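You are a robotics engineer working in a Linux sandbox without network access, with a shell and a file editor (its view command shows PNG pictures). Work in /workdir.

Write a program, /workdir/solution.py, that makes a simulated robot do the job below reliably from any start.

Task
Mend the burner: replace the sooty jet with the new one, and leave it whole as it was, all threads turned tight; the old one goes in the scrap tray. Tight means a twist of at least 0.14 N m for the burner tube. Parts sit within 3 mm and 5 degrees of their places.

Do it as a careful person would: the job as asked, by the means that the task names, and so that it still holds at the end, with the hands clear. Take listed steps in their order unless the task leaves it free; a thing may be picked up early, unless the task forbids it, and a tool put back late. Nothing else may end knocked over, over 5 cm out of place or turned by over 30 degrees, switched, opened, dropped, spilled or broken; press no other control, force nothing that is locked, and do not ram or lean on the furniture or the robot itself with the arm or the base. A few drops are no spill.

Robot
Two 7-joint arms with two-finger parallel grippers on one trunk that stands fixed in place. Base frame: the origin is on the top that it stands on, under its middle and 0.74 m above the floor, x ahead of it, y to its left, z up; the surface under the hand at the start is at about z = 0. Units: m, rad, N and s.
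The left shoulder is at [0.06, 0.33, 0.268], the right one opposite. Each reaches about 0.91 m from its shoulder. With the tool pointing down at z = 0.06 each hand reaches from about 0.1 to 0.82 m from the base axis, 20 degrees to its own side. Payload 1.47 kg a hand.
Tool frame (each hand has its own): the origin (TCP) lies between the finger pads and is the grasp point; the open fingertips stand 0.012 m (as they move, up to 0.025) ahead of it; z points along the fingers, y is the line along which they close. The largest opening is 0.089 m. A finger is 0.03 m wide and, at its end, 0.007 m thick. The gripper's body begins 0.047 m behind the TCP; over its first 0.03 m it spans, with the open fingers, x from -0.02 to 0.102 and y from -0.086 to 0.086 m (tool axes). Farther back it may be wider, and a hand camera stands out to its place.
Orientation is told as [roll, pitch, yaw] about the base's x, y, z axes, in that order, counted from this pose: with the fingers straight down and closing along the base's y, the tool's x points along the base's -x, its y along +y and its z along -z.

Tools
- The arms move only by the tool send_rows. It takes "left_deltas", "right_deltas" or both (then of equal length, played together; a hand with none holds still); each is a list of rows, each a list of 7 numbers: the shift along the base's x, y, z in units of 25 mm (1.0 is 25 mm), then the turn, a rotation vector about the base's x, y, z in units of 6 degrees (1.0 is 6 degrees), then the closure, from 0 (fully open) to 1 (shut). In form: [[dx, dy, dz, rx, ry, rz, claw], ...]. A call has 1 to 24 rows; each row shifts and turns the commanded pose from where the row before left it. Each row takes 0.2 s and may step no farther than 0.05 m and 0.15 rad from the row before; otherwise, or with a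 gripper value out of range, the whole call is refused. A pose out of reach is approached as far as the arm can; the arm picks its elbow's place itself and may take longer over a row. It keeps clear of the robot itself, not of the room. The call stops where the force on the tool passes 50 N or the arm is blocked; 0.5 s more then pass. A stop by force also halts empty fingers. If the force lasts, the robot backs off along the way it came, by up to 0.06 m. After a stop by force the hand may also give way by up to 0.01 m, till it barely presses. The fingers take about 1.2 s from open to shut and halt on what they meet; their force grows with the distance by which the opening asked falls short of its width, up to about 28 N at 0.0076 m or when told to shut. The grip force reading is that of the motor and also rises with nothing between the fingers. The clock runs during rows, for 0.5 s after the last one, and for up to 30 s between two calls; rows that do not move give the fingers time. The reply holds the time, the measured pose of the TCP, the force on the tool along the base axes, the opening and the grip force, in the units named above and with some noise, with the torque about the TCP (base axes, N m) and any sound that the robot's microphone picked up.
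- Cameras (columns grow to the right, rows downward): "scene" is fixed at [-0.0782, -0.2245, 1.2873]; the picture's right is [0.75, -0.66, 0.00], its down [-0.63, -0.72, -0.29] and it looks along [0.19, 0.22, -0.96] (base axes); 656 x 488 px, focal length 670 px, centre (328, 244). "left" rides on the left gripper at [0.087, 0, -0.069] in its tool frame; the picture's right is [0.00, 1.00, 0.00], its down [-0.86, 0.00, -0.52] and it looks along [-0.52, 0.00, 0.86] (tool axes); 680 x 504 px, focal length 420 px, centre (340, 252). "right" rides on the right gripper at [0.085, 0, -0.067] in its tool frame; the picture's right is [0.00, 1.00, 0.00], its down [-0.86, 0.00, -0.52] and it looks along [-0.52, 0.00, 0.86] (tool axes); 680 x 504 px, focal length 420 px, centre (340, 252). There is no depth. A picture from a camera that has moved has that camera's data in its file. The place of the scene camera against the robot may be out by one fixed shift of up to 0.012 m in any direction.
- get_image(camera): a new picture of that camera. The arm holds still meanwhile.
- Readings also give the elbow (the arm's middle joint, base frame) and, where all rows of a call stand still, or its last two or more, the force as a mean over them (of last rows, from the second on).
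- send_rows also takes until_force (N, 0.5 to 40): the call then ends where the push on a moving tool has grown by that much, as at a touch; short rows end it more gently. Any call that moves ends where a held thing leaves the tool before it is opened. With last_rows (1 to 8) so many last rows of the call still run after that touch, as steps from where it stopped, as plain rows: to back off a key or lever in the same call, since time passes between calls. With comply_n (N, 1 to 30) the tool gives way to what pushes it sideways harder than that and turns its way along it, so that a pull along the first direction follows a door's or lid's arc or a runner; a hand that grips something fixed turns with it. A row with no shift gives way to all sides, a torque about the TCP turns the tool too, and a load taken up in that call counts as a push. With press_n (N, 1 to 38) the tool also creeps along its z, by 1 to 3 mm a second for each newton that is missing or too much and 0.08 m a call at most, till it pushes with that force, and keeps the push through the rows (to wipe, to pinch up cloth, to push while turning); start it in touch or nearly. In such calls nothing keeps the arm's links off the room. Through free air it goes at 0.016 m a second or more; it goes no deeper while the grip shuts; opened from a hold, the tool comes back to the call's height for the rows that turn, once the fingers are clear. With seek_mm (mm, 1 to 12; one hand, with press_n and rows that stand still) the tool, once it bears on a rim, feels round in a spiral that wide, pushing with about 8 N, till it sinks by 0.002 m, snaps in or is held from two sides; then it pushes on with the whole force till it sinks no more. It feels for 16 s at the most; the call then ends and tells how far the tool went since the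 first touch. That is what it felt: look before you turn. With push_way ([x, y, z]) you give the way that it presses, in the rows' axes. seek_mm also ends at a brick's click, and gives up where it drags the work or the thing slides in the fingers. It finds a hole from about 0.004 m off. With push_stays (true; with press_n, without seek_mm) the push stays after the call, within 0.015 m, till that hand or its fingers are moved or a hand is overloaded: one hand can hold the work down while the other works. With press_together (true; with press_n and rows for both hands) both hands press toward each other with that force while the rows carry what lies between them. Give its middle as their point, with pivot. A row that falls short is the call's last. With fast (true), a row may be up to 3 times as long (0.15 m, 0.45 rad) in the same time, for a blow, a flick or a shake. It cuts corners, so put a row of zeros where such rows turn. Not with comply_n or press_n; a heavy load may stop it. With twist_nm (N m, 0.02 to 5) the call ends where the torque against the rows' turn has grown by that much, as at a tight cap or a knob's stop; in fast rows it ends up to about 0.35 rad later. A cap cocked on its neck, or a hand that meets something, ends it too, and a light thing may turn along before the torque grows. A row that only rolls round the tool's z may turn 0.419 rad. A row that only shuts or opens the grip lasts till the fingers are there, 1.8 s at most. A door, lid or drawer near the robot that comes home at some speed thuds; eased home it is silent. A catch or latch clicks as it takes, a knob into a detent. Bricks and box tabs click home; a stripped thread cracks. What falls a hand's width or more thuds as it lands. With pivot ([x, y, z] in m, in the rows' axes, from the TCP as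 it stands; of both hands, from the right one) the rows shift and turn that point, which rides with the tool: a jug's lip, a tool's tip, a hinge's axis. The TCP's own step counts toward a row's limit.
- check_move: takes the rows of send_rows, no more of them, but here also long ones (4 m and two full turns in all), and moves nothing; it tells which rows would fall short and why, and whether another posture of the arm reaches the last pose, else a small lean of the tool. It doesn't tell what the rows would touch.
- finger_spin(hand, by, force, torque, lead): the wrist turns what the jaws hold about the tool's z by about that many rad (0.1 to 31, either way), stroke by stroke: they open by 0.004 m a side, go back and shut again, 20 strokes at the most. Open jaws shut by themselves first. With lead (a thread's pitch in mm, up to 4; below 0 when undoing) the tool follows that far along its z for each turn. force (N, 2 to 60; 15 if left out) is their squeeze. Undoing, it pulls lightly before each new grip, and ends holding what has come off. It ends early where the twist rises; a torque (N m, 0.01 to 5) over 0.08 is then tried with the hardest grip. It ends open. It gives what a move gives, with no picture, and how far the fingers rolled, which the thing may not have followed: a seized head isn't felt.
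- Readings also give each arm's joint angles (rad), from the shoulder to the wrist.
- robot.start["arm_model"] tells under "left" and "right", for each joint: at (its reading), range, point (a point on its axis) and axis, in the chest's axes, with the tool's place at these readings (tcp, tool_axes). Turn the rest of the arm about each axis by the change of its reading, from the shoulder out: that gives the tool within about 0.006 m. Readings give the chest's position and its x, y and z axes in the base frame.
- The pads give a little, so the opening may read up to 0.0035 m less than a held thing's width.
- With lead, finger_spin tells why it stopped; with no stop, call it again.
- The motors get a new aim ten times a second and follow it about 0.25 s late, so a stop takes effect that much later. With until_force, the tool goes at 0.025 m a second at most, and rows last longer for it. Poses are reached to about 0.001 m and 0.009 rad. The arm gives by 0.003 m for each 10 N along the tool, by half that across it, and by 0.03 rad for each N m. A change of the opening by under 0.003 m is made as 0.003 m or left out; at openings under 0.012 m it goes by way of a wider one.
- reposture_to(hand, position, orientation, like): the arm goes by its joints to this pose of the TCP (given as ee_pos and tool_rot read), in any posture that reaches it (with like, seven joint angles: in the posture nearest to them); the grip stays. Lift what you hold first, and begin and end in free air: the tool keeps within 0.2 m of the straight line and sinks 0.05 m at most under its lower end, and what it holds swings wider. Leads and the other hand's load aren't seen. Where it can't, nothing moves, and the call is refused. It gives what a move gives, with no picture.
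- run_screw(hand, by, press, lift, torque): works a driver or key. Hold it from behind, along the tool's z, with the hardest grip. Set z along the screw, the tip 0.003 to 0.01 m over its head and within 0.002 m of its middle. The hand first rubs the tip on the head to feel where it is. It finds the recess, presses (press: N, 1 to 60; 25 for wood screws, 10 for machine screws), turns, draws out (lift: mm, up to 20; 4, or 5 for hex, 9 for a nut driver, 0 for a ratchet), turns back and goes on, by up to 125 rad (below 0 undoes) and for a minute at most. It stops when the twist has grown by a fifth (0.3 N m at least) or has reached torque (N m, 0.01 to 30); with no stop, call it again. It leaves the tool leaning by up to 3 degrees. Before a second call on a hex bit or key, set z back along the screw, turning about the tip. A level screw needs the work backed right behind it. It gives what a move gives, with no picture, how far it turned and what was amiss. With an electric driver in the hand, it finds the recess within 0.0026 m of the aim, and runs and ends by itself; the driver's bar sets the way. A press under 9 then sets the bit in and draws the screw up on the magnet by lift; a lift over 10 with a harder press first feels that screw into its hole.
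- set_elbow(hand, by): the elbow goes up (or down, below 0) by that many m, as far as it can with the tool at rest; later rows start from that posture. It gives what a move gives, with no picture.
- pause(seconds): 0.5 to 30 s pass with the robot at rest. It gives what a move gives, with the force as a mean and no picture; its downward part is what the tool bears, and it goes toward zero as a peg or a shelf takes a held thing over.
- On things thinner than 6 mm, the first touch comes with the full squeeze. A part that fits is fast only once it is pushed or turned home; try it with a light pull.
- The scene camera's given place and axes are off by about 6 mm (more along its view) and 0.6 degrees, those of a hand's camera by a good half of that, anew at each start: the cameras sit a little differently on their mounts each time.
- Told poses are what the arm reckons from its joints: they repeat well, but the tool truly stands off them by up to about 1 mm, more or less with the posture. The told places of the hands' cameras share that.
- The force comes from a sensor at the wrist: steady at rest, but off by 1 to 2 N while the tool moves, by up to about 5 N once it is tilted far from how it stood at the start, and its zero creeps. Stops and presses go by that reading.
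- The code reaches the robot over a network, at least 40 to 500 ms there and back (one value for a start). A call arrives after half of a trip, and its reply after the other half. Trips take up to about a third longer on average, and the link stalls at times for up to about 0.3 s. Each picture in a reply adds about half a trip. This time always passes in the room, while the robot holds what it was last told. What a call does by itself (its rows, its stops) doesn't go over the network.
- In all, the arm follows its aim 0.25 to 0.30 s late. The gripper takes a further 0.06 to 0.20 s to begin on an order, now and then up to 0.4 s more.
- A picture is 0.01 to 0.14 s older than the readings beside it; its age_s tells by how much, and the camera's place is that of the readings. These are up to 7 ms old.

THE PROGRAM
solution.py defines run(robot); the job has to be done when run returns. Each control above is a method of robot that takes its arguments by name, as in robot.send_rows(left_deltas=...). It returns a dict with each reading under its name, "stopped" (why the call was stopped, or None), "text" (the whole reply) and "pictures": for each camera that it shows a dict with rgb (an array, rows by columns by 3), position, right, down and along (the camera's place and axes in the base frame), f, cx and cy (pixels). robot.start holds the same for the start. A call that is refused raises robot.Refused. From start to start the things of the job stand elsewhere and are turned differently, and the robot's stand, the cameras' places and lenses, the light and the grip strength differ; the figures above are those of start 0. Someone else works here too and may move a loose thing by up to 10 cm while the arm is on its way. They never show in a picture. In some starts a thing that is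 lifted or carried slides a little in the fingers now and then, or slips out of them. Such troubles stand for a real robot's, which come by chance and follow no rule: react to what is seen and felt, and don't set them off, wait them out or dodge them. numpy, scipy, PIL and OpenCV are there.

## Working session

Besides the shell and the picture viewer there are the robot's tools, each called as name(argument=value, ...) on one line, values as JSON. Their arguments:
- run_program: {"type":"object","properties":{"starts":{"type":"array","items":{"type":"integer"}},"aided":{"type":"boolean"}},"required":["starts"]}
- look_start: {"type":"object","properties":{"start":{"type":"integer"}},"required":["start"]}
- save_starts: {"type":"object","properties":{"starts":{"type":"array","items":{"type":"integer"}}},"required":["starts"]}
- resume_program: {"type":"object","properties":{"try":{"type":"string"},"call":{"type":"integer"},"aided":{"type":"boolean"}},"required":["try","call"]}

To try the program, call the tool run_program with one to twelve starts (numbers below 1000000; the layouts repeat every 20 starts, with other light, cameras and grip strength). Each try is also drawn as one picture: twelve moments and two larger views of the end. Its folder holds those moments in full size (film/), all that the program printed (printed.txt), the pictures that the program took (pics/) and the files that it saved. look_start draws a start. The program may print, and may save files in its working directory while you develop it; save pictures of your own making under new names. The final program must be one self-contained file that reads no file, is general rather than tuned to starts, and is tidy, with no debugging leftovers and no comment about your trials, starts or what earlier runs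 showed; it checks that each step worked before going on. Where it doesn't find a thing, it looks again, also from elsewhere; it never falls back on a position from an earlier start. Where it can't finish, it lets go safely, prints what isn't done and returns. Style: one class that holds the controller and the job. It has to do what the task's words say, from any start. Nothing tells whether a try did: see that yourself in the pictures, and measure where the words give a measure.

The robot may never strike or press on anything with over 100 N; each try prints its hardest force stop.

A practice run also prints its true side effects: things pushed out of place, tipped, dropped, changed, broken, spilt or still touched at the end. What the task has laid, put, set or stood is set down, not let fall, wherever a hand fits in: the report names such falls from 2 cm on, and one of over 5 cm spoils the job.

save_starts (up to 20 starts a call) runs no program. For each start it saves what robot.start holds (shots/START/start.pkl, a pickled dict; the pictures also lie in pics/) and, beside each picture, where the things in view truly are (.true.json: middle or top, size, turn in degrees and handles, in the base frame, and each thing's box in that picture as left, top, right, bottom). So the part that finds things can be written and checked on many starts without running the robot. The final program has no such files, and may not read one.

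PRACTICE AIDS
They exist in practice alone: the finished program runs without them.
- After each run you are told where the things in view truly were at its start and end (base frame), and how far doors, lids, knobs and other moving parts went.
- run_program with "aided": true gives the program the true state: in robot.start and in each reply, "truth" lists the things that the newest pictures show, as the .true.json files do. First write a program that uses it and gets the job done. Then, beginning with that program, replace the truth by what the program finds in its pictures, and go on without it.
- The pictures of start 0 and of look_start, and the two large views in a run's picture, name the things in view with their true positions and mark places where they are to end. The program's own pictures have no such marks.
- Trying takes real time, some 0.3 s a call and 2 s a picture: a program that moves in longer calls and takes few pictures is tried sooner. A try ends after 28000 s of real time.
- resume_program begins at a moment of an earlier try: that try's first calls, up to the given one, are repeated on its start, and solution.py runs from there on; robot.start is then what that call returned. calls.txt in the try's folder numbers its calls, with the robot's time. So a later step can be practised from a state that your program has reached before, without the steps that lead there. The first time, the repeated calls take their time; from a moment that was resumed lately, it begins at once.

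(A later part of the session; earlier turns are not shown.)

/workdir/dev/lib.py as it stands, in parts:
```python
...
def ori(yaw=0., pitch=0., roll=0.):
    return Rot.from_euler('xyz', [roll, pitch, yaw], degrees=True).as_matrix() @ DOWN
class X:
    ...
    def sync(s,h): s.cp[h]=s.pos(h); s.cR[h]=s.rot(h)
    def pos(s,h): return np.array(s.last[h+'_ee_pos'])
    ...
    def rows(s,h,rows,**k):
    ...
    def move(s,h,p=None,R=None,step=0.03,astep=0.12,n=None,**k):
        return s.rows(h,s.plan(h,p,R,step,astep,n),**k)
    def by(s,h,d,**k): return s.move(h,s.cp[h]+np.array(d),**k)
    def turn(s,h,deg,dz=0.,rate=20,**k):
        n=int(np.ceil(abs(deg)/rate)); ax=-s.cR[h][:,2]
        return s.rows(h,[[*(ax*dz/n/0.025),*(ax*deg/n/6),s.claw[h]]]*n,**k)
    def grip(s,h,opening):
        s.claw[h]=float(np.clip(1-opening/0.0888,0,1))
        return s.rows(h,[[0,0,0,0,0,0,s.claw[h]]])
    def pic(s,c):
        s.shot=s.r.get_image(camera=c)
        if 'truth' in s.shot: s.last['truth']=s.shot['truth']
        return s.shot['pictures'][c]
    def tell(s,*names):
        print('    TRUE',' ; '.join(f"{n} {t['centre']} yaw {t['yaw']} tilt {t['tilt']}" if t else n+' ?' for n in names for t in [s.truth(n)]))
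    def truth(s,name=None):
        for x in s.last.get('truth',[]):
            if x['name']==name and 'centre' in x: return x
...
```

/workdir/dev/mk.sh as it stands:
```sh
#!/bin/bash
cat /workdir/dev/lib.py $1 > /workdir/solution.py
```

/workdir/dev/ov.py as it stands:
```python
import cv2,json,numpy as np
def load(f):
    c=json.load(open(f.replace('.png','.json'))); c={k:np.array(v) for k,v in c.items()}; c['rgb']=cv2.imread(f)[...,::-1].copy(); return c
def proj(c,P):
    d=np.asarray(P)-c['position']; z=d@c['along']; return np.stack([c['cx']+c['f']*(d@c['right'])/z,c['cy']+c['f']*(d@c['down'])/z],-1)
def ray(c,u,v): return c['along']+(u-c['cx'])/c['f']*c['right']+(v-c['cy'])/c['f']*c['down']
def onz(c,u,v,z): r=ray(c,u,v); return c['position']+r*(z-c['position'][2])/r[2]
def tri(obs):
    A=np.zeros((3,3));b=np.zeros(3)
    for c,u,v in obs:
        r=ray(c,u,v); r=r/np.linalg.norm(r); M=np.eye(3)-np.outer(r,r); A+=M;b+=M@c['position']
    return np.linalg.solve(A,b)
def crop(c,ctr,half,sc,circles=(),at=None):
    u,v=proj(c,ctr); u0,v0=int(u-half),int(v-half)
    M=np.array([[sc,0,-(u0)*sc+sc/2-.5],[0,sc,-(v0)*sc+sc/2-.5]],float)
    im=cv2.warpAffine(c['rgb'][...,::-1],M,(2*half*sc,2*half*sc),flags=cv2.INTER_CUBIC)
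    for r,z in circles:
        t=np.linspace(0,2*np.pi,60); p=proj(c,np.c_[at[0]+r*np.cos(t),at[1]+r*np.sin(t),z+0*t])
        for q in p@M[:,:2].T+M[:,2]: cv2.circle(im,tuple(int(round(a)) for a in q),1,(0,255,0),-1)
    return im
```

View /workdir/dev/a.png

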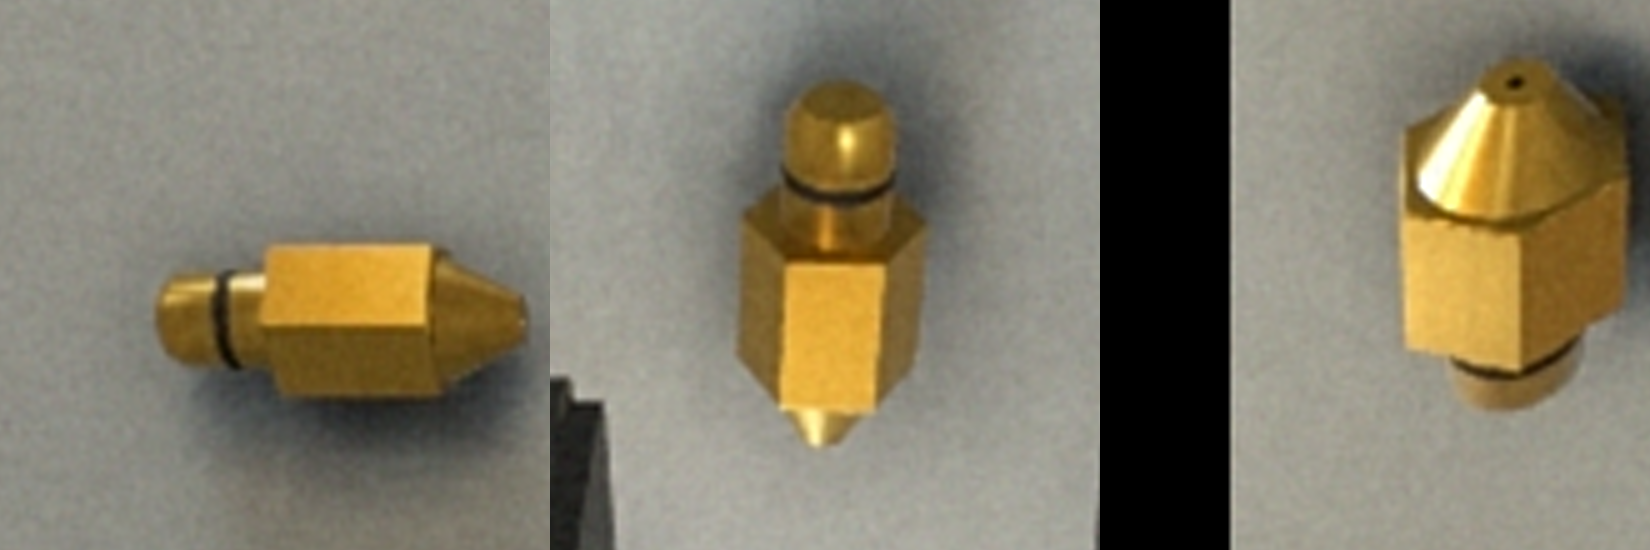

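```bash
cd /workdir; cat > dev/vis.py <<'EOF'
from scipy.optimize import minimize
def U(az): return np.array([np.cos(np.radians(az)),np.sin(np.radians(az)),0])
def proj(c,P):
    d=np.asarray(P)-c['position']; z=d@np.asarray(c['along']); return np.stack([c['cx']+c['f']*(d@np.asarray(c['right']))/z,c['cy']+c['f']*(d@np.asarray(c['down']))/z],-1)
def ray(c,u,v): return np.asarray(c['along'])+(u-c['cx'])/c['f']*np.asarray(c['right'])+(v-c['cy'])/c['f']*np.asarray(c['down'])
def onz(c,u,v,z): r=ray(c,u,v); return c['position']+r*(z-c['position'][2])/r[2]
def lathe(prof,n=24):
    t=np.arange(n)*2*np.pi/n
    return np.vstack([np.c_[r*np.cos(t),r*np.sin(t),0*t+z] for r,z in prof])
def jetmodel(a=0.010,b=0.022,rs=0.0038,rc=0.0055,rt=0.002):
    return [lathe([(rs-.0011,0),(rs,0.0015),(rs,a)]),lathe([(0.00693,a),(0.00693,b)],6),lathe([(rc,b),(rt,0.030)])]
def brass(rgb):
    f=cv2.GaussianBlur(rgb.astype(np.float32),(0,0),0.7)
    g=np.median(f.reshape(-1,3)[::7],0); f=f/g*g.mean()
    r,g,b=f[...,0],f[...,1],f[...,2]
    s=(r-b)/(r+8); hue=(g-b)/(r-b+1e-3)
    return np.clip((s-0.15)/0.3,0,1)*((hue>0.35)&(hue<1.05))
def lying(x,y,az):
    u=U(az); return np.column_stack([np.cross(Z,u),Z,u]), np.array([x,y,0.006])-u*0.015
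def silcost(c,M,pieces,R,t,box):
    u0,v0,u1,v1=box; K=3
    S=np.zeros(((v1-v0)*K,(u1-u0)*K),np.uint8)
    for P in pieces:
        q=((proj(c,P@R.T+t)-[u0,v0]+.5)*K-.5)*16
        cv2.fillConvexPoly(S,cv2.convexHull(q.astype(np.int32)),255,cv2.LINE_8,4)
    S=cv2.resize(S,(u1-u0,v1-v0),interpolation=cv2.INTER_AREA)/255
    m=M[v0:v1,u0:u1]
    return ((S-m)**2).sum()/(S.sum()+1)
def fitjet(c,P,pieces=None):
    pieces=pieces or jetmodel(); M=brass(c['rgb']); u,v=proj(c,P); w=0.026*c['f']/((P-c['position'])@np.asarray(c['along']))
    box=(max(0,int(u-w)),max(0,int(v-w)),min(M.shape[1],int(u+w)),min(M.shape[0],int(v+w)))
    m=M[box[1]:box[3],box[0]:box[2]]; vv,uu=np.nonzero(m>.5); P=onz(c,uu.mean()+box[0],vv.mean()+box[1],0.006)
    f=lambda p:silcost(c,M,pieces,*lying(p[0]/1e3,p[1]/1e3,p[2]*4),box)
    azs=sorted(range(0,180,15),key=lambda a:f([P[0]*1e3,P[1]*1e3,a/4]))
    out=[]
    for az in (azs[0],azs[0]+180):
        p=np.array([P[0]*1e3,P[1]*1e3,az/4]); r=minimize(f,p,method='Nelder-Mead',options=dict(initial_simplex=np.vstack([p,p+np.eye(3)*1.5]),xatol=.03,fatol=1e-4))
        out.append((r.fun,r.x*[1e-3,1e-3,4]))
    out.sort(key=lambda o:o[0]); return out[0][1],out[0][0],out[1][0]
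EOF
cat > /tmp/m.py <<'EOF'
exec(open('dev/lib.py').read()); exec(open('dev/vis.py').read())
import sys,time; sys.path.insert(0,'dev')
from ov import load
D=[(load(f),np.array(P)) for f,P in [('runs/014_start0/pics/164_right.png',[0.076,-0.172,0.006]),('runs/013_start0/pics/148_right.png',[0.113,-0.131,0.006]),('runs/013_start0/pics/145_right.png',[0.113,-0.131,0.006]),('runs/014_start0/pics/161_right.png',[0.076,-0.172,0.006])]]
for k in [{},dict(a=.009),dict(b=.023),dict(a=.009,b=.022,rs=.0036),dict(rs=.0035),dict(rs=.004),dict(b=.021),dict(a=.0095,b=.0225)]:
    t=time.time(); r=[fitjet(c,P,jetmodel(**k)) for c,P in D]; print(k,[round(a[1],3) for a in r],[round(a[2],3) for a in r],round(time.time()-t,1))
print([a[0] for a in r])
EOF
python /tmp/m.py
```

```text
{} [np.float64(0.071), np.float64(0.084), np.float64(0.074), np.float64(0.145)] [np.float64(0.134), np.float64(0.142), np.float64(0.16), np.float64(0.187)] 0.4
{'a': 0.009} [np.float64(0.082), np.float64(0.098), np.float64(0.089), np.float64(0.156)] [np.float64(0.121), np.float64(0.134), np.float64(0.147), np.float64(0.179)] 0.3
{'b': 0.023} [np.float64(0.083), np.float64(0.1), np.float64(0.088), np.float64(0.159)] [np.float64(0.146), np.float64(0.154), np.float64(0.172), np.float64(0.199)] 0.3
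{'a': 0.009, 'b': 0.022, 'rs': 0.0036} [np.float64(0.073), np.float64(0.097), np.float64(0.089), np.float64(0.149)] [np.float64(0.119), np.float64(0.129), np.float64(0.143), np.float64(0.171)] 0.3
{'rs': 0.0035} [np.float64(0.057), np.float64(0.08), np.float64(0.074), np.float64(0.134)] [np.float64(0.132), np.float64(0.136), np.float64(0.157), np.float64(0.176)] 0.3
{'rs': 0.004} [np.float64(0.079), np.float64(0.09), np.float64(0.081), np.float64(0.153)] [np.float64(0.138), np.float64(0.149), np.float64(0.164), np.float64(0.192)] 0.3
{'b': 0.021} [np.float64(0.064), np.float64(0.068), np.float64(0.072), np.float64(0.136)] [np.float64(0.124), np.float64(0.131), np.float64(0.151), np.float64(0.175)] 0.3
{'a': 0.0095, 'b': 0.0225} [np.float64(0.081), np.float64(0.099), np.float64(0.086), np.float64(0.157)] [np.float64(0.132), np.float64(0.143), np.float64(0.159), np.float64(0.188)] 0.3
[array([ 0.0796, -0.1662, 88.7415]), array([  0.1126,  -0.1312, 208.7756]), array([  0.1103,  -0.1327, 209.0971]), array([ 0.0843, -0.165 , 87.6682])]
```

```bash
cd /workdir; cat >> dev/lib.py < dev/vis.py; cat > dev/e11.py <<'EOF'
def run(robot):
    x=X(robot); x.quiet=True
    h,g='right','left'
    az=-150.5; J=np.array([0.113,-0.131,0])
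    G=J-U(az)*0.022
    x.move(h,G+0.04*Z,ori(az)); x.move(h,G+0.0263*Z,step=0.004,until_force=3); x.pic(h); x.grip(h,0); print(x.last['right_opening']); x.pic(h); x.tell('new jet')
    x.by(h,[0,0,0.04]); x.pic(h); x.tell('new jet')
    p0=x.cp[h].copy(); R0=x.cR[h].copy()
    S=np.array([0.16,-0.12,0])
    for i in range(4):
        x.move(h,S+0.066*Z,ori(0)); x.pic(h); x.tell('new jet'); print(x.last['right_opening'])
        if x.last['stopped']: break
        x.move(h,p0,R0); x.pic(h); x.tell('new jet'); print(x.last['right_opening'])
        if x.last['stopped']: break
EOF
dev/mk.sh dev/e11.py
```

```text
(no output)
```

resume_program(try="014_start0", call=117, aided=true)

```text
start 0: the program ran to its end; ended at 194 s after 15 calls; force stops 0; side effects: none; picture: runs/019_start0/film.png
truly, at the start (base frame, m): wind shield middle [0.285, 0.045, 0.109], turned -90.0 degrees; new jet middle [0.113, -0.131, 0.006], turned -45.0 degrees; burner tube middle [0.285, 0.045, 0.104], turned -90.0 degrees; scrap tray top [0.215, 0.205, 0.004], turned -90.0 degrees; bench burner middle [0.285, 0.045, 0.038], turned -90.0 degrees; burner leaflet middle [0.538, 0.105, 0.133], turned -84.0 degrees; small gas can middle [0.265, -0.235, 0.07], turned -90.0 degrees; scrap tray middle [0.215, 0.205, 0.009], turned -90.0 degrees
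truly, at the end (base frame, m): wind shield middle [0.369, -0.1, 0.051], turned -90.0 degrees; new jet middle [0.116, -0.158, 0.015], turned -97.0 degrees; burner tube middle [0.15, 0.0, 0.04], turned 62.0 degrees; sooty jet middle [0.195, 0.21, 0.01], turned -97.0 degrees; scrap tray top [0.215, 0.205, 0.004], turned -90.0 degrees; small gas can middle [0.265, -0.235, 0.07], turned -90.0 degrees; bench burner middle [0.284, 0.045, 0.038], turned -62.0 degrees; scrap tray middle [0.215, 0.205, 0.009], turned -90.0 degrees
0.0079
    TRUE new jet [0.113, -0.131, 0.006] yaw -22.0 tilt 90
    TRUE new jet [0.113, -0.131, 0.046] yaw -22.0 tilt 90
    TRUE new jet [0.184, -0.12, 0.046] yaw 138.0 tilt 90
0.0079
    TRUE new jet [0.113, -0.131, 0.046] yaw -1.0 tilt 90
0.0079
    TRUE new jet [0.185, -0.12, 0.046] yaw 111.0 tilt 90
0.0079
[rows] t=194.3 r p=[ 135.4 -119.9   66.6] r=[   0.    -0.2 -137.2] F=[0.1, 0.1, 0.0] T=[0.0, 0.01, 0.01] op=0.0 gf=22.4 stopped in row 21 (right hand): the held thing left the tool; the commanded pose is now the measured one
    TRUE new jet [0.116, -0.158, 0.015] yaw -97.0 tilt 180
0.0
```

```bash
cd /workdir; python - <<'EOF'
import json,glob
for s in range(20):
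    T={}
    for f in glob.glob(f'shots/{s}/pics/*.true.json'):
        for t in json.load(open(f))['things']:
            if 'centre' in t: T[t['name']]=t
    print(s,' | '.join(f"{n[:6]} {T[n]['centre'][0]:.3f},{T[n]['centre'][1]:.3f} {T[n]['yaw']:.0f}" if n in T else n[:6]+' -' for n in ('bench burner','new jet','scrap tray','burner leaflet','small gas can')))
EOF
cat > dev/e12.py <<'EOF'
def run(robot):
    x=X(robot); x.quiet=True
    J=np.array(x.truth('new jet')['centre']); B=np.array(x.truth('bench burner')['centre'])*[1,1,0]
    h='right'
    x.move('left',[0.2,0.45,0.3])
    x.grip(h,0.03)
    x.move(h,[J[0],J[1],0.28],ori(-90)); x.move(h,J+[0,0,0.2]); c=x.pic(h); x.tell('new jet','bench burner','scrap tray'); J=np.array(x.truth('new jet')['centre'])
    p,a,b=fitjet(c,J); az=p[2]; print('fit',p,a,b)
    yaw=(az+180)%180-180; 
    x.move(h,J+[0,0,0.2],ori(yaw)); x.move(h,J+[0,0,0.05]); x.pic(h); x.tell('new jet'); J=np.array(x.truth('new jet')['centre'])
    x.move(h,J+[0,0,0.04]); x.move(h,J*[1,1,0]+0.0263*Z,step=0.005,until_force=3); x.grip(h,0); print('op',x.last['right_opening'])
    x.by(h,[0,0,0.05]); p0=x.cp[h].copy(); t0=x.last['time_s']
    def shake(name,n):
        for i in range(n):
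            if x.last['stopped']: break
            x.move(h,p0+[0,0,0.03],ori(yaw+40),n=12); 
            if x.last['stopped']: break
            x.move(h,p0,ori(yaw),n=12); x.pic(h); t=x.truth(name); print('  ',round(x.last['time_s']-t0,1),x.last['right_opening'],(np.array(t['centre'])-x.pos(h))*1000,t['tilt'])
        x.pic(h); x.tell(name); print('END',name,round(x.last['time_s']-t0,1))
    shake('new jet',5)
    if not x.last['stopped']: x.move(h,p0*[1,1,0]+0.0265*Z)
    x.grip(h,0.03); x.move(h,p0*[1,1,0]+0.25*Z); x.grip(h,0.0888); yaw=-90
    x.move(h,B+0.25*Z,ori(yaw)); x.pic(h); x.tell('bench burner'); B=np.array(x.truth('bench burner')['centre'])*[1,1,0]
    x.move(h,B+0.25*Z); x.move(h,B+0.135*Z); x.grip(h,0); x.move(h,B+0.25*Z); p0=x.cp[h].copy(); t0=x.last['time_s']
    shake('wind shield',5)
EOF
dev/mk.sh dev/e12.py
```

```text
0 bench  0.285,0.045 -90 | new je 0.113,-0.131 -45 | scrap  0.215,0.205 -90 | burner 0.538,0.105 -84 | small  0.265,-0.235 -90
1 bench  0.335,0.045 -90 | new je 0.343,-0.051 -127 | scrap  0.265,0.205 -90 | burner 0.574,0.030 -101 | small  0.315,-0.235 -90
2 bench  0.235,0.095 -90 | new je 0.245,0.173 110 | scrap  - | burner 0.487,0.201 -95 | small  -
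3 bench  0.285,0.045 -90 | new je 0.330,-0.106 105 | scrap  0.215,0.205 -90 | burner 0.495,0.092 -86 | small  0.265,-0.235 -90
4 bench  0.285,0.045 -90 | new je 0.079,-0.051 -153 | scrap  0.215,0.205 -90 | burner 0.530,0.017 -85 | small  0.265,-0.235 -90
5 bench  0.335,0.045 -90 | new je 0.366,-0.157 160 | scrap  0.210,-0.001 19 | burner 0.583,0.115 -81 | small  0.315,-0.235 -90
6 bench  0.335,0.145 -90 | new je 0.066,0.158 38 | scrap  0.265,0.305 -90 | burner 0.509,0.117 -89 | small  0.315,-0.135 -90
7 bench  0.335,0.145 -90 | new je 0.082,0.141 170 | scrap  0.265,0.305 -90 | burner 0.561,0.114 -90 | small  0.315,-0.135 -90
8 bench  0.285,0.045 -90 | new je 0.239,-0.144 -164 | scrap  0.215,0.205 -90 | burner 0.567,0.129 -86 | small  0.265,-0.235 -90
9 bench  0.235,0.145 -90 | new je 0.208,0.053 -87 | scrap  - | burner 0.477,0.260 -84 | small  -
10 bench  0.335,0.095 -90 | new je 0.387,-0.097 -118 | scrap  0.208,0.050 -112 | burner 0.567,0.070 -75 | small  0.315,-0.185 -90
11 bench  0.285,0.045 -90 | new je 0.190,0.121 -23 | scrap  0.215,0.205 -90 | burner 0.531,0.094 -86 | small  0.265,-0.235 -90
12 bench  0.335,0.095 -90 | new je 0.237,0.054 161 | scrap  0.265,0.255 -90 | burner 0.523,0.201 -94 | small  0.315,-0.185 -90
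13 bench  0.235,0.145 -90 | new je 0.274,-0.005 81 | scrap  0.091,0.091 80 | burner 0.433,0.249 -100 | small  0.215,-0.135 -90
14 bench  0.335,0.095 -90 | new je 0.119,-0.002 72 | scrap  0.265,0.255 -90 | burner 0.572,0.075 -106 | small  0.315,-0.185 -90
15 bench  0.335,0.145 -90 | new je 0.299,0.230 -76 | scrap  0.265,0.305 -90 | burner 0.579,0.108 -92 | small  -
16 bench  0.335,0.145 -90 | new je 0.221,-0.048 -104 | scrap  0.265,0.305 -90 | burner 0.616,0.111 -90 | small  0.315,-0.135 -90
17 bench  0.285,0.045 -90 | new je 0.229,-0.159 -23 | scrap  0.215,0.205 -90 | burner 0.497,0.166 -93 | small  0.265,-0.235 -90
18 bench  0.285,0.045 -90 | new je 0.369,0.012 -11 | scrap  0.215,0.205 -90 | burner 0.504,0.003 -91 | small  0.265,-0.235 -90
19 bench  0.285,0.045 -90 | new je 0.331,-0.112 -135 | scrap  0.215,0.205 -90 | burner 0.566,0.137 -89 | small  0.265,-0.235 -90
```

run_program(starts=[0,20,40,16,36,56], aided=true)

```text
start 0: the program ran to its end; ended at 57 s after 35 calls; force stops 0; side effects: none; picture: runs/020_start0/film.png
truly, at the start (base frame, m): wind shield middle [0.285, 0.045, 0.109], turned -90.0 degrees; new jet middle [0.113, -0.131, 0.006], turned -45.0 degrees; burner tube middle [0.285, 0.045, 0.104], turned -90.0 degrees; scrap tray top [0.215, 0.205, 0.004], turned -90.0 degrees; bench burner middle [0.285, 0.045, 0.038], turned -90.0 degrees; burner leaflet middle [0.538, 0.105, 0.133], turned -84.0 degrees; small gas can middle [0.265, -0.235, 0.07], turned -90.0 degrees; scrap tray middle [0.215, 0.205, 0.009], turned -90.0 degrees
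truly, at the end (base frame, m): wind shield middle [0.295, 0.045, 0.114], turned -90.0 degrees; new jet middle [0.18, -0.168, 0.006], turned -22.0 degrees; burner tube middle [0.285, 0.045, 0.104], turned -90.0 degrees; scrap tray top [0.215, 0.205, 0.004], turned -90.0 degrees; bench burner middle [0.285, 0.045, 0.038], turned -90.0 degrees; scrap tray middle [0.215, 0.205, 0.009], turned -90.0 degrees; burner leaflet middle [0.538, 0.105, 0.133], turned -84.0 degrees; small gas can middle [0.265, -0.235, 0.07], turned -90.0 degrees
    TRUE new jet [0.113, -0.131, 0.006] yaw -45.0 tilt 90 ; bench burner [0.285, 0.045, 0.038] yaw -90.0 tilt 0 ; scrap tray [0.215, 0.205, 0.009] yaw -90.0 tilt 0
fit [  0.1142  -0.1322 209.2102] 0.08381325025464975 0.17702045410031514
    TRUE new jet [0.113, -0.131, 0.006] yaw -45.0 tilt 90
op 0.0137
   6.1 0.0137 [  0.4  -0.8 -20.4] 90
   12.4 0.0137 [  0.6  -0.8 -19.8] 90
   18.6 0.0137 [  0.2  -0.8 -20.3] 90
[rows] t=42.8 r p=[ 113.5 -131.6   94.9] r=[   0.1    0.  -126.8] F=[-0.3, 0.4, -0.1] T=[-0.05, -0.06, -0.01] op=0.0 gf=20.8 stopped in row 5 (right hand): the held thing left the tool; the commanded pose is now the measured one
   23.3 0.0 [ 66.5 -36.4 -88.9] 90
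    TRUE new jet [0.18, -0.168, 0.006] yaw -22.0 tilt 90
END new jet 23.3
    TRUE bench burner [0.285, 0.045, 0.038] yaw -90.0 tilt 0
[rows] t=56.6 r p=[285.   45.1 250.9] r=[ -0.1   0.1 -89.9] F=[-0.3, 0.1, -0.4] T=[0.0, -0.07, -0.01] op=40.8 gf=1.3 stopped in row 4 (right hand): the held thing left the tool; the commanded pose is now the measured one
    TRUE wind shield [0.295, 0.045, 0.114] yaw -90.0 tilt 3
END wind shield 0.0

start 20: the program ran to its end; ended at 119 s after 54 calls; force stops 0; side effects: bn guard is still touched; picture: runs/020_start20/film.png
truly, at the start (base frame, m): wind shield middle [0.285, 0.045, 0.109], turned -90.0 degrees; new jet middle [0.113, -0.131, 0.006], turned -45.0 degrees; burner tube middle [0.285, 0.045, 0.104], turned -90.0 degrees; scrap tray top [0.215, 0.205, 0.004], turned -90.0 degrees; burner leaflet middle [0.538, 0.105, 0.133], turned -84.0 degrees; small gas can middle [0.265, -0.235, 0.07], turned -90.0 degrees; bench burner middle [0.285, 0.045, 0.038], turned -90.0 degrees; scrap tray middle [0.215, 0.205, 0.009], turned -90.0 degrees
truly, at the end (base frame, m): wind shield middle [0.285, 0.045, 0.224], turned -90.0 degrees; new jet middle [0.112, -0.13, 0.006], turned -45.0 degrees; burner tube middle [0.285, 0.045, 0.104], turned -90.0 degrees; scrap tray top [0.215, 0.205, 0.004], turned -90.0 degrees; bench burner middle [0.285, 0.045, 0.038], turned -90.0 degrees; scrap tray middle [0.215, 0.205, 0.009], turned -90.0 degrees; burner leaflet middle [0.538, 0.105, 0.133], turned -84.0 degrees; small gas can middle [0.265, -0.235, 0.07], turned -90.0 degrees
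    TRUE new jet [0.113, -0.131, 0.006] yaw -45.0 tilt 90 ; bench burner [0.285, 0.045, 0.038] yaw -90.0 tilt 0 ; scrap tray [0.215, 0.205, 0.009] yaw -90.0 tilt 0
fit [  0.1068  -0.1294 209.4053] 0.0572535409910476 0.15647170159424817
    TRUE new jet [0.113, -0.131, 0.006] yaw -45.0 tilt 90
op 0.0135
   6.8 0.0135 [ -0.4   0.2 -19.7] 90
   14.2 0.0135 [ -1.2   0.5 -20.7] 90
   21.6 0.0135 [ -1.2   0.6 -20.3] 90
   29.1 0.0135 [ -1.    0.5 -20.3] 90
   36.7 0.0135 [ -1.1   1.  -20.2] 90
    TRUE new jet [0.112, -0.13, 0.056] yaw 89.0 tilt 90
END new jet 36.7
    TRUE bench burner [0.285, 0.045, 0.038] yaw -90.0 tilt 0
   7.1 0.0548 [ -0.1  -1.1 -26.4] 0
   14.7 0.0548 [  0.5  -0.4 -26.3] 0
   22.2 0.0548 [ -0.1  -0.8 -25.8] 0
   29.7 0.0548 [  0.3  -1.2 -25.6] 0
   37.2 0.0548 [  0.2  -1.1 -25.1] 0
    TRUE wind shield [0.285, 0.045, 0.224] yaw -90.0 tilt 0
END wind shield 37.2

start 40: the program ran to its end; ended at 113 s after 54 calls; force stops 0; side effects: bn guard is still touched; picture: runs/020_start40/film.png
truly, at the start (base frame, m): wind shield middle [0.285, 0.045, 0.109], turned -90.0 degrees; new jet middle [0.113, -0.131, 0.006], turned -45.0 degrees; burner tube middle [0.285, 0.045, 0.104], turned -90.0 degrees; scrap tray top [0.215, 0.205, 0.004], turned -90.0 degrees; small gas can middle [0.265, -0.235, 0.07], turned -90.0 degrees; burner leaflet middle [0.538, 0.105, 0.133], turned -84.0 degrees; bench burner middle [0.285, 0.045, 0.038], turned -90.0 degrees; scrap tray middle [0.215, 0.205, 0.009], turned -90.0 degrees; refill leaflet middle [0.564, -0.445, 0.133], turned -90.0 degrees
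truly, at the end (base frame, m): wind shield middle [0.284, 0.045, 0.224], turned -90.0 degrees; new jet middle [0.114, -0.132, 0.006], turned -45.0 degrees; burner tube middle [0.285, 0.045, 0.104], turned -90.0 degrees; scrap tray top [0.215, 0.205, 0.004], turned -90.0 degrees; bench burner middle [0.285, 0.045, 0.038], turned -90.0 degrees; burner leaflet middle [0.538, 0.105, 0.133], turned -84.0 degrees; scrap tray middle [0.215, 0.205, 0.009], turned -90.0 degrees; small gas can middle [0.265, -0.235, 0.07], turned -90.0 degrees
    TRUE new jet [0.113, -0.131, 0.006] yaw -45.0 tilt 90 ; bench burner [0.285, 0.045, 0.038] yaw -90.0 tilt 0 ; scrap tray [0.215, 0.205, 0.009] yaw -90.0 tilt 0
fit [  0.1079  -0.1338 209.0702] 0.0645063456855176 0.16791890431447704
    TRUE new jet [0.113, -0.131, 0.006] yaw -45.0 tilt 90
[rows] t=18.7 r p=[ 112.6 -131.8   36.3] r=[   0.     0.  -150.9] F=[0.1, 0.1, 0.1] T=[-0.02, 0.01, 0.0] op=30.1 gf=0.1 right hand out of reach, approached as far as the arm can: row 3 (row 3: the arm would meet the robot's body; short by 0.004 m and 0.0 rad)
op 0.0
   6.7 0.0 [  1.2   0.4 -80.2] 90
   13.8 0.0 [  1.5  -0.1 -80.3] 90
   20.9 0.0 [  1.3   0.1 -80.8] 90
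   28.0 0.0 [  1.2  -0.4 -80.6] 90
   35.1 0.0 [  1.3  -0.3 -80.2] 90
    TRUE new jet [0.114, -0.132, 0.006] yaw -60.0 tilt 90
END new jet 35.1
    TRUE bench burner [0.285, 0.045, 0.038] yaw -90.0 tilt 0
   6.6 0.0547 [  0.8   0.4 -35.7] 0
   13.7 0.0547 [ -0.7   0.6 -35.4] 0
   20.8 0.0547 [  0.2   0.5 -35.6] 0
   27.9 0.0547 [  0.1   0.8 -36.1] 0
   35.0 0.0547 [ -0.3   0.3 -36.1] 0
    TRUE wind shield [0.284, 0.045, 0.224] yaw -90.0 tilt 0
END wind shield 35.0

start 16: the program ran to its end; ended at 119 s after 54 calls; force stops 0; side effects: bn guard is still touched; picture: runs/020_start16/film.png
truly, at the start (base frame, m): wind shield middle [0.335, 0.145, 0.109], turned -90.0 degrees; new jet middle [0.221, -0.048, 0.006], turned -104.0 degrees; burner tube middle [0.335, 0.145, 0.104], turned -90.0 degrees; scrap tray top [0.265, 0.305, 0.004], turned -90.0 degrees; burner leaflet middle [0.616, 0.111, 0.133], turned -90.0 degrees; small gas can middle [0.315, -0.135, 0.07], turned -90.0 degrees; scrap tray middle [0.265, 0.305, 0.009], turned -90.0 degrees; bench burner middle [0.335, 0.145, 0.038], turned -90.0 degrees
truly, at the end (base frame, m): wind shield middle [0.335, 0.145, 0.223], turned -90.0 degrees; new jet middle [0.22, -0.048, 0.006], turned -105.0 degrees; burner tube middle [0.335, 0.145, 0.104], turned -90.0 degrees; scrap tray top [0.265, 0.305, 0.004], turned -90.0 degrees; bench burner middle [0.335, 0.145, 0.038], turned -90.0 degrees; scrap tray middle [0.265, 0.305, 0.009], turned -90.0 degrees; burner leaflet middle [0.616, 0.111, 0.133], turned -90.0 degrees
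    TRUE new jet [0.221, -0.048, 0.006] yaw -104.0 tilt 90 ; bench burner [0.335, 0.145, 0.038] yaw -90.0 tilt 0 ; scrap tray [0.265, 0.305, 0.009] yaw -90.0 tilt 0
fit [  0.2169  -0.0489 150.0048] 0.04507614528596867 0.1449769026618591
    TRUE new jet [0.221, -0.048, 0.006] yaw -104.0 tilt 90
op 0.0135
   6.9 0.0135 [ -0.9   0.8 -19.6] 90
   14.4 0.0135 [ -0.7   0.5 -20. ] 90
   22.0 0.0135 [ -0.8   0.2 -19.8] 90
   29.7 0.0135 [ -0.7   0.8 -20.1] 90
   37.3 0.0135 [ -0.4   0.4 -20.1] 90
    TRUE new jet [0.22, -0.048, 0.056] yaw 18.0 tilt 90
END new jet 37.3
    TRUE bench burner [0.335, 0.145, 0.038] yaw -90.0 tilt 0
   6.8 0.0549 [  0.    0.6 -26.3] 0
   14.3 0.0549 [ -0.3   0.4 -26.5] 0
   21.9 0.0549 [ -0.2   0.2 -26.7] 0
   29.4 0.0549 [ -0.3   0.  -25.5] 0
   37.0 0.0549 [ -0.2   0.8 -26.3] 0
    TRUE wind shield [0.335, 0.145, 0.223] yaw -90.0 tilt 0
END wind shield 37.0

start 36: the program ran to its end; ended at 94 s after 54 calls; force stops 0; side effects: bn guard is still touched; picture: runs/020_start36/film.png
truly, at the start (base frame, m): wind shield middle [0.335, 0.145, 0.109], turned -90.0 degrees; new jet middle [0.221, -0.048, 0.006], turned -104.0 degrees; burner tube middle [0.335, 0.145, 0.104], turned -90.0 degrees; scrap tray top [0.265, 0.305, 0.004], turned -90.0 degrees; burner leaflet middle [0.616, 0.111, 0.133], turned -90.0 degrees; small gas can middle [0.315, -0.135, 0.07], turned -90.0 degrees; bench burner middle [0.335, 0.145, 0.038], turned -90.0 degrees; scrap tray middle [0.265, 0.305, 0.009], turned -90.0 degrees; refill leaflet middle [0.614, -0.345, 0.133], turned -90.0 degrees
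truly, at the end (base frame, m): wind shield middle [0.334, 0.145, 0.224], turned -90.0 degrees; new jet middle [0.173, 0.01, 0.006], turned -116.0 degrees; burner tube middle [0.335, 0.145, 0.104], turned -90.0 degrees; scrap tray top [0.265, 0.305, 0.004], turned -90.0 degrees; bench burner middle [0.335, 0.145, 0.038], turned -90.0 degrees; scrap tray middle [0.265, 0.305, 0.009], turned -90.0 degrees; burner leaflet middle [0.616, 0.111, 0.133], turned -90.0 degrees; small gas can middle [0.315, -0.135, 0.07], turned -90.0 degrees
    TRUE new jet [0.221, -0.048, 0.006] yaw -104.0 tilt 90 ; bench burner [0.335, 0.145, 0.038] yaw -90.0 tilt 0 ; scrap tray [0.265, 0.305, 0.009] yaw -90.0 tilt 0
fit [  0.2185  -0.0448 150.7575] 0.050445164967942824 0.15637865060465073
    TRUE new jet [0.196, -0.001, 0.006] yaw -118.0 tilt 90
[rows] t=15.4 r p=[196.5  -0.9  33.8] r=[  0.2  -0.1 -29.5] F=[-0.1, -0.3, 0.4] T=[0.06, -0.05, 0.0] op=30.0 gf=0.2 stopped in row 4 (right hand): the force on the tool changed by as much as was asked; the commanded pose now lies on the row's line, as far along as the tool got
op 0.0
   6.0 0.0 [-23.3  11.4 -77.9] 90
   12.1 0.0 [-23.3  11.6 -78.1] 90
   18.3 0.0 [-23.6  11.7 -77.2] 90
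   24.3 0.0 [-23.1  11.3 -77.6] 90
   30.3 0.0 [-23.2  11.5 -77.5] 90
    TRUE new jet [0.173, 0.01, 0.006] yaw -117.0 tilt 90
END new jet 30.3
    TRUE bench burner [0.335, 0.145, 0.038] yaw -90.0 tilt 0
   6.0 0.0548 [ -0.6   0.5 -26.1] 0
   12.0 0.0548 [ -0.5   0.9 -26.5] 0
   18.2 0.0548 [ -0.4   1.1 -25.7] 0
   24.2 0.0548 [  0.3   1.4 -26. ] 1
   30.2 0.0548 [ -0.6   1.  -26.1] 0
    TRUE wind shield [0.334, 0.145, 0.224] yaw -90.0 tilt 0
END wind shield 30.2

start 56: the program ran to its end; ended at 119 s after 54 calls; force stops 0; side effects: bn guard is still touched; picture: runs/020_start56/film.png
truly, at the start (base frame, m): wind shield middle [0.335, 0.145, 0.109], turned -90.0 degrees; new jet middle [0.221, -0.048, 0.006], turned -104.0 degrees; burner tube middle [0.335, 0.145, 0.104], turned -90.0 degrees; scrap tray top [0.265, 0.305, 0.004], turned -90.0 degrees; scrap tray middle [0.265, 0.305, 0.009], turned -90.0 degrees; burner leaflet middle [0.616, 0.111, 0.133], turned -90.0 degrees; bench burner middle [0.335, 0.145, 0.038], turned -90.0 degrees; small gas can middle [0.315, -0.135, 0.07], turned -90.0 degrees
truly, at the end (base frame, m): wind shield middle [0.336, 0.145, 0.218], turned -90.0 degrees; new jet middle [0.221, -0.047, 0.006], turned -105.0 degrees; burner tube middle [0.335, 0.145, 0.104], turned -90.0 degrees; scrap tray top [0.265, 0.305, 0.004], turned -90.0 degrees; bench burner middle [0.335, 0.145, 0.038], turned -90.0 degrees; scrap tray middle [0.265, 0.305, 0.009], turned -90.0 degrees; burner leaflet middle [0.616, 0.111, 0.133], turned -90.0 degrees; small gas can middle [0.315, -0.135, 0.07], turned -90.0 degrees; thumbtack middle [0.245, -0.215, 0.016], turned -90.0 degrees
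    TRUE new jet [0.221, -0.048, 0.006] yaw -104.0 tilt 90 ; bench burner [0.335, 0.145, 0.038] yaw -90.0 tilt 0 ; scrap tray [0.265, 0.305, 0.009] yaw -90.0 tilt 0
fit [  0.2171  -0.0437 150.1603] 0.026775933045333936 0.12552073673723715
    TRUE new jet [0.221, -0.048, 0.006] yaw -104.0 tilt 90
op 0.0137
   7.0 0.0137 [ -0.6   0.4 -21.1] 90
   14.4 0.0137 [ -1.    0.6 -20.8] 90
   22.0 0.0137 [ -0.7   0.8 -21.1] 90
   29.7 0.0137 [ -0.2   0.5 -21.1] 90
   37.3 0.0137 [ -0.8   0.8 -20.9] 90
    TRUE new jet [0.221, -0.047, 0.056] yaw 52.0 tilt 90
END new jet 37.3
    TRUE bench burner [0.335, 0.145, 0.038] yaw -90.0 tilt 0
   7.0 0.0547 [  0.    0.2 -26.1] 0
   14.6 0.0547 [ -0.1   0.2 -26.8] 0
   22.0 0.0547 [  0.    0.6 -25.9] 0
   29.5 0.0547 [ -0.7   0.5 -31.6] 0
   37.2 0.0547 [  0.1   0.2 -32.5] 0
    TRUE wind shield [0.336, 0.145, 0.218] yaw -90.0 tilt 0
END wind shield 37.2
```

```bash
cd /workdir; python - <<'EOF'
import pickle,numpy as np
np.set_printoptions(suppress=True,precision=3,linewidth=200)
D=pickle.load(open('shots/0/start.pkl','rb'))
for h in ('left','right'):
    m=D['arm_model'][h]; print(h,np.array(m['range']).T,np.array(m['axis'])[[0,6]],np.array(m['point'])[[0,3,5]])
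for s in range(0,20,2):
    D=pickle.load(open(f'shots/{s}/start.pkl','rb')); print(s,D['arm_model']['left']['point'][0],D['arm_model']['right']['point'][0],D['chest position'],np.array(D['left_joint angles']),np.array(D['right_joint angles']),D['pictures']['right']['f'])
EOF
cat > dev/e13.py <<'EOF'
def run(robot):
    x=X(robot); x.quiet=True
    B=np.array(x.truth('bench burner')['centre'])*[1,1,0]
    h='right'
    x.move('left',[0.2,0.45,0.3])
    x.move(h,B+0.25*Z,ori(-90)); x.move(h,B+0.135*Z); x.grip(h,0); x.move(h,B+0.235*Z)
    S=B+[0.03,-0.15,0]
    x.move(h,S+0.235*Z); x.move(h,S+0.085*Z); x.move(h,S+0.07*Z,step=0.003,until_force=3); x.grip(h,0.075); x.move(h,S+0.2*Z); x.grip(h,0.04)
    x.move(h,B+0.2*Z); x.turn(h,-160); x.move(h,B+0.14*Z+[0.0005,0,0])
    def tell(tag):
        x.pic(h); l=x.last; print(tag,x.pos(h)*1000,np.degrees(l['right_tool_rot'][2]).round(),l['right_wrist_force'],l['right_ft_torque'][2],l['right_opening'],[(t['centre'],t['yaw']) for t in (x.truth('bench burner'),x.truth('burner tube')) if t])
    for i in range(6):
        x.grip(h,0); tell('shut')
        x.rows(h,[[0,0,0,0,0,0,1]]*4,press_n=12); tell('press')
        x.turn(h,264,rate=22,press_n=12); tell('turned')
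        x.by(h,[0,0,0.009],step=0.003,until_force=15); tell('pull')
        if not x.last['stopped']: break
        x.grip(h,0.04); x.turn(h,-264,rate=22); x.move(h,B+0.14*Z+[0.0005,0,0],ori(-250))
EOF
dev/mk.sh dev/e13.py
```

```text
left [[-3.054 -2.025 -3.054 -0.052 -3.054 -1.658 -3.054]
 [ 3.054  2.059  3.054  3.159  3.054  3.107  3.054]] [[ 0.  0. -1.]
 [ 0. -0.  1.]] [[ 0.06   0.33   0.   ]
 [-0.033  0.425  0.266]
 [ 0.297  0.31   0.294]]
right [[-3.054 -2.025 -3.054 -0.052 -3.054 -1.658 -3.054]
 [ 3.054  2.059  3.054  3.159  3.054  3.107  3.054]] [[ 0.     0.     1.   ]
 [ 0.     0.002 -1.   ]] [[ 0.06  -0.33   0.   ]
 [ 0.061 -0.325  0.298]
 [ 0.329 -0.102  0.257]]
0 [0.06, 0.33, 0.0] [0.06, -0.33, 0.0] [-0.0001, -0.0001, 0.268] [ 0.658 -0.625 -0.368  2.304 -0.215  1.435 -2.756] [ 0.621 -0.164  0.073  2.072  0.014  1.232 -2.452] 420.0
2 [0.06, 0.33, 0.0] [0.06, -0.33, 0.0] [0.0001, -0.0001, 0.2681] [-1.138 -0.286  0.586  1.927  0.157  1.456  2.555] [ 0.538  0.166  0.176  1.693 -0.03   1.286 -2.423] 420.0
4 [0.06, 0.33, 0.0] [0.06, -0.33, 0.0] [-0.0002, -0.0001, 0.268] [ 1.408 -0.826 -0.801  2.222 -0.559  1.566 -2.344] [ 0.761 -0.232 -0.086  1.948 -0.019  1.424 -2.463] 420.0
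6 [0.06, 0.33, 0.0] [0.06, -0.33, 0.0] [-0.0001, -0.0001, 0.268] [-1.136 -0.353  0.452  1.972  0.154  1.489  2.421] [ 0.757  0.045  0.073  1.592 -0.003  1.504 -2.311] 420.0
8 [0.06, 0.33, 0.0] [0.06, -0.33, 0.0] [-0.0001, 0.0001, 0.2681] [ 1.386 -0.826 -0.833  2.304 -0.579  1.482 -2.34 ] [ 0.752 -0.232 -0.084  1.864 -0.019  1.51  -2.471] 420.0
10 [0.06, 0.33, 0.0] [0.06, -0.33, 0.0] [-0.0001, -0.0, 0.2678] [ 1.19  -0.642 -0.487  2.105 -0.283  1.618 -2.365] [ 0.937 -0.311 -0.271  2.1   -0.082  1.344 -2.447] 420.0
12 [0.06, 0.33, 0.0] [0.06, -0.33, 0.0] [-0.0001, -0.0, 0.2679] [-0.574 -0.463  0.323  2.197  0.145  1.389  2.834] [ 0.618  0.169  0.091  1.494 -0.017  1.478 -2.431] 420.0
14 [0.06, 0.33, 0.0] [0.06, -0.33, 0.0] [-0.0001, 0.0, 0.268] [-0.763 -0.436  0.337  2.211  0.145  1.347  2.655] [ 0.475  0.075  0.173  1.667 -0.012  1.401 -2.492] 420.0
16 [0.06, 0.33, 0.0] [0.06, -0.33, 0.0] [0.0, -0.0001, 0.2682] [-0.422 -0.209  0.152  2.005  0.031  1.346  2.862] [ 0.482  0.152  0.213  1.429 -0.033  1.564 -2.45 ] 420.0
18 [0.06, 0.33, 0.0] [0.06, -0.33, 0.0] [0.0, 0.0001, 0.268] [ 0.848 -0.66  -0.497  2.311 -0.3    1.435 -2.658] [ 1.401 -0.134 -0.625  1.984 -0.082  1.267 -2.337] 420.0
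```

run_program(starts=[16], aided=true)

```text
start 16: the program ran to its end; ended at 43 s after 22 calls; force stops 0; side effects: bn tube is still touched; picture: runs/021_start16/film.png
truly, at the start (base frame, m): wind shield middle [0.335, 0.145, 0.109], turned -90.0 degrees; new jet middle [0.221, -0.048, 0.006], turned -104.0 degrees; burner tube middle [0.335, 0.145, 0.104], turned -90.0 degrees; scrap tray top [0.265, 0.305, 0.004], turned -90.0 degrees; burner leaflet middle [0.616, 0.111, 0.133], turned -90.0 degrees; small gas can middle [0.315, -0.135, 0.07], turned -90.0 degrees; scrap tray middle [0.265, 0.305, 0.009], turned -90.0 degrees; bench burner middle [0.335, 0.145, 0.038], turned -90.0 degrees
truly, at the end (base frame, m): wind shield middle [0.366, -0.005, 0.051], turned -90.0 degrees; new jet middle [0.221, -0.048, 0.006], turned -104.0 degrees; burner tube middle [0.335, 0.144, 0.106], turned 169.0 degrees; scrap tray top [0.265, 0.305, 0.004], turned -90.0 degrees; bench burner middle [0.335, 0.145, 0.038], turned -90.0 degrees; scrap tray middle [0.265, 0.305, 0.009], turned -90.0 degrees; burner leaflet middle [0.616, 0.111, 0.133], turned -90.0 degrees; small gas can middle [0.315, -0.135, 0.07], turned -90.0 degrees
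[rows] t=18.9 r p=[365.9  -4.7  76.7] r=[ -0.1   0.  -90. ] F=[0.5, 0.1, 0.2] T=[-0.04, 0.04, 0.01] op=54.9 gf=27.6 stopped in row 5 (right hand): the force on the tool changed by as much as was asked; the commanded pose now lies on the row's line, as far along as the tool got
shut [335.3 144.  140.4] 110.0 [0.4, 0.0, 0.2] 0.01 0.0289 [([0.335, 0.145, 0.038], -90.0), ([0.335, 0.145, 0.104], -90.0)]
press [335.4 144.1 140.4] 110.0 [-3.1, -6.3, 12.4] 0.02 0.0289 [([0.335, 0.145, 0.038], -90.0), ([0.335, 0.145, 0.104], -90.0)]
turned [334.4 145.7 141.6] 14.0 [-3.1, -5.8, 13.5] -0.03 0.0283 [([0.335, 0.145, 0.038], -90.0), ([0.335, 0.145, 0.105], 169.0)]
pull [334.7 144.8 141.7] 14.0 [0.3, 2.3, -3.6] 0.04 0.0283 [([0.335, 0.145, 0.038], -90.0), ([0.335, 0.144, 0.106], 169.0)]
```

```bash
cd /workdir; tail -10 runs/021_start16/calls.txt | tr '\n' ';'; cat > dev/e13.py <<'EOF'
def run(robot):
    x=X(robot); x.quiet=True
    B=np.array([0.335,0.145,0]); h='right'
    def tell(tag):
        x.pic(h); l=x.last; print(tag,l['time_s'],x.pos(h)*1000,np.degrees(l['right_tool_rot']).round(1),l['right_wrist_force'],l['right_ft_torque'][2],l['right_opening'],[(t['centre'],t['yaw'],t['tilt']) for t in (x.truth('bench burner'),x.truth('burner tube')) if t])
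    def relax():
        for i in range(4):
            F=np.array(x.last['right_wrist_force'])
            if np.hypot(*F[:2])<1.2: break
            x.rows(h,[[F[0]/6000/.025,F[1]/6000/.025,0,0,0,0,1],[0,0,0,0,0,0,1]]); print('   relax',x.last['right_wrist_force'])
    for i,kw in enumerate([dict(comply_n=1),dict(comply_n=2,press_n=10),dict(press_n=10),dict(comply_n=3)]):
        x.sync(h); x.move(h,B+0.141*Z+[0.0,0.0012,0],ori(-250))
        x.grip(h,0)
        x.rows(h,[[0,0,0,0,0,0,1]]*4,press_n=10); relax(); tell('press'); print(kw)
        for k in range(2):
            try: x.turn(h,132,rate=22,**kw); tell('turned')
            except robot.Refused as e: print('refused',e); x.turn(h,132,rate=22)
        x.grip(h,0.04); x.turn(h,-264,rate=22); tell('open')
EOF
dev/mk.sh dev/e13.py
```

```text
13 29.4 s send_rows;14 31.0 s send_rows;15 32.8 s send_rows;16 33.3 s get_image;17 35.3 s send_rows;18 35.8 s get_image;19 39.7 s send_rows;20 40.1 s get_image;21 42.2 s send_rows;22 42.7 s get_image;
```

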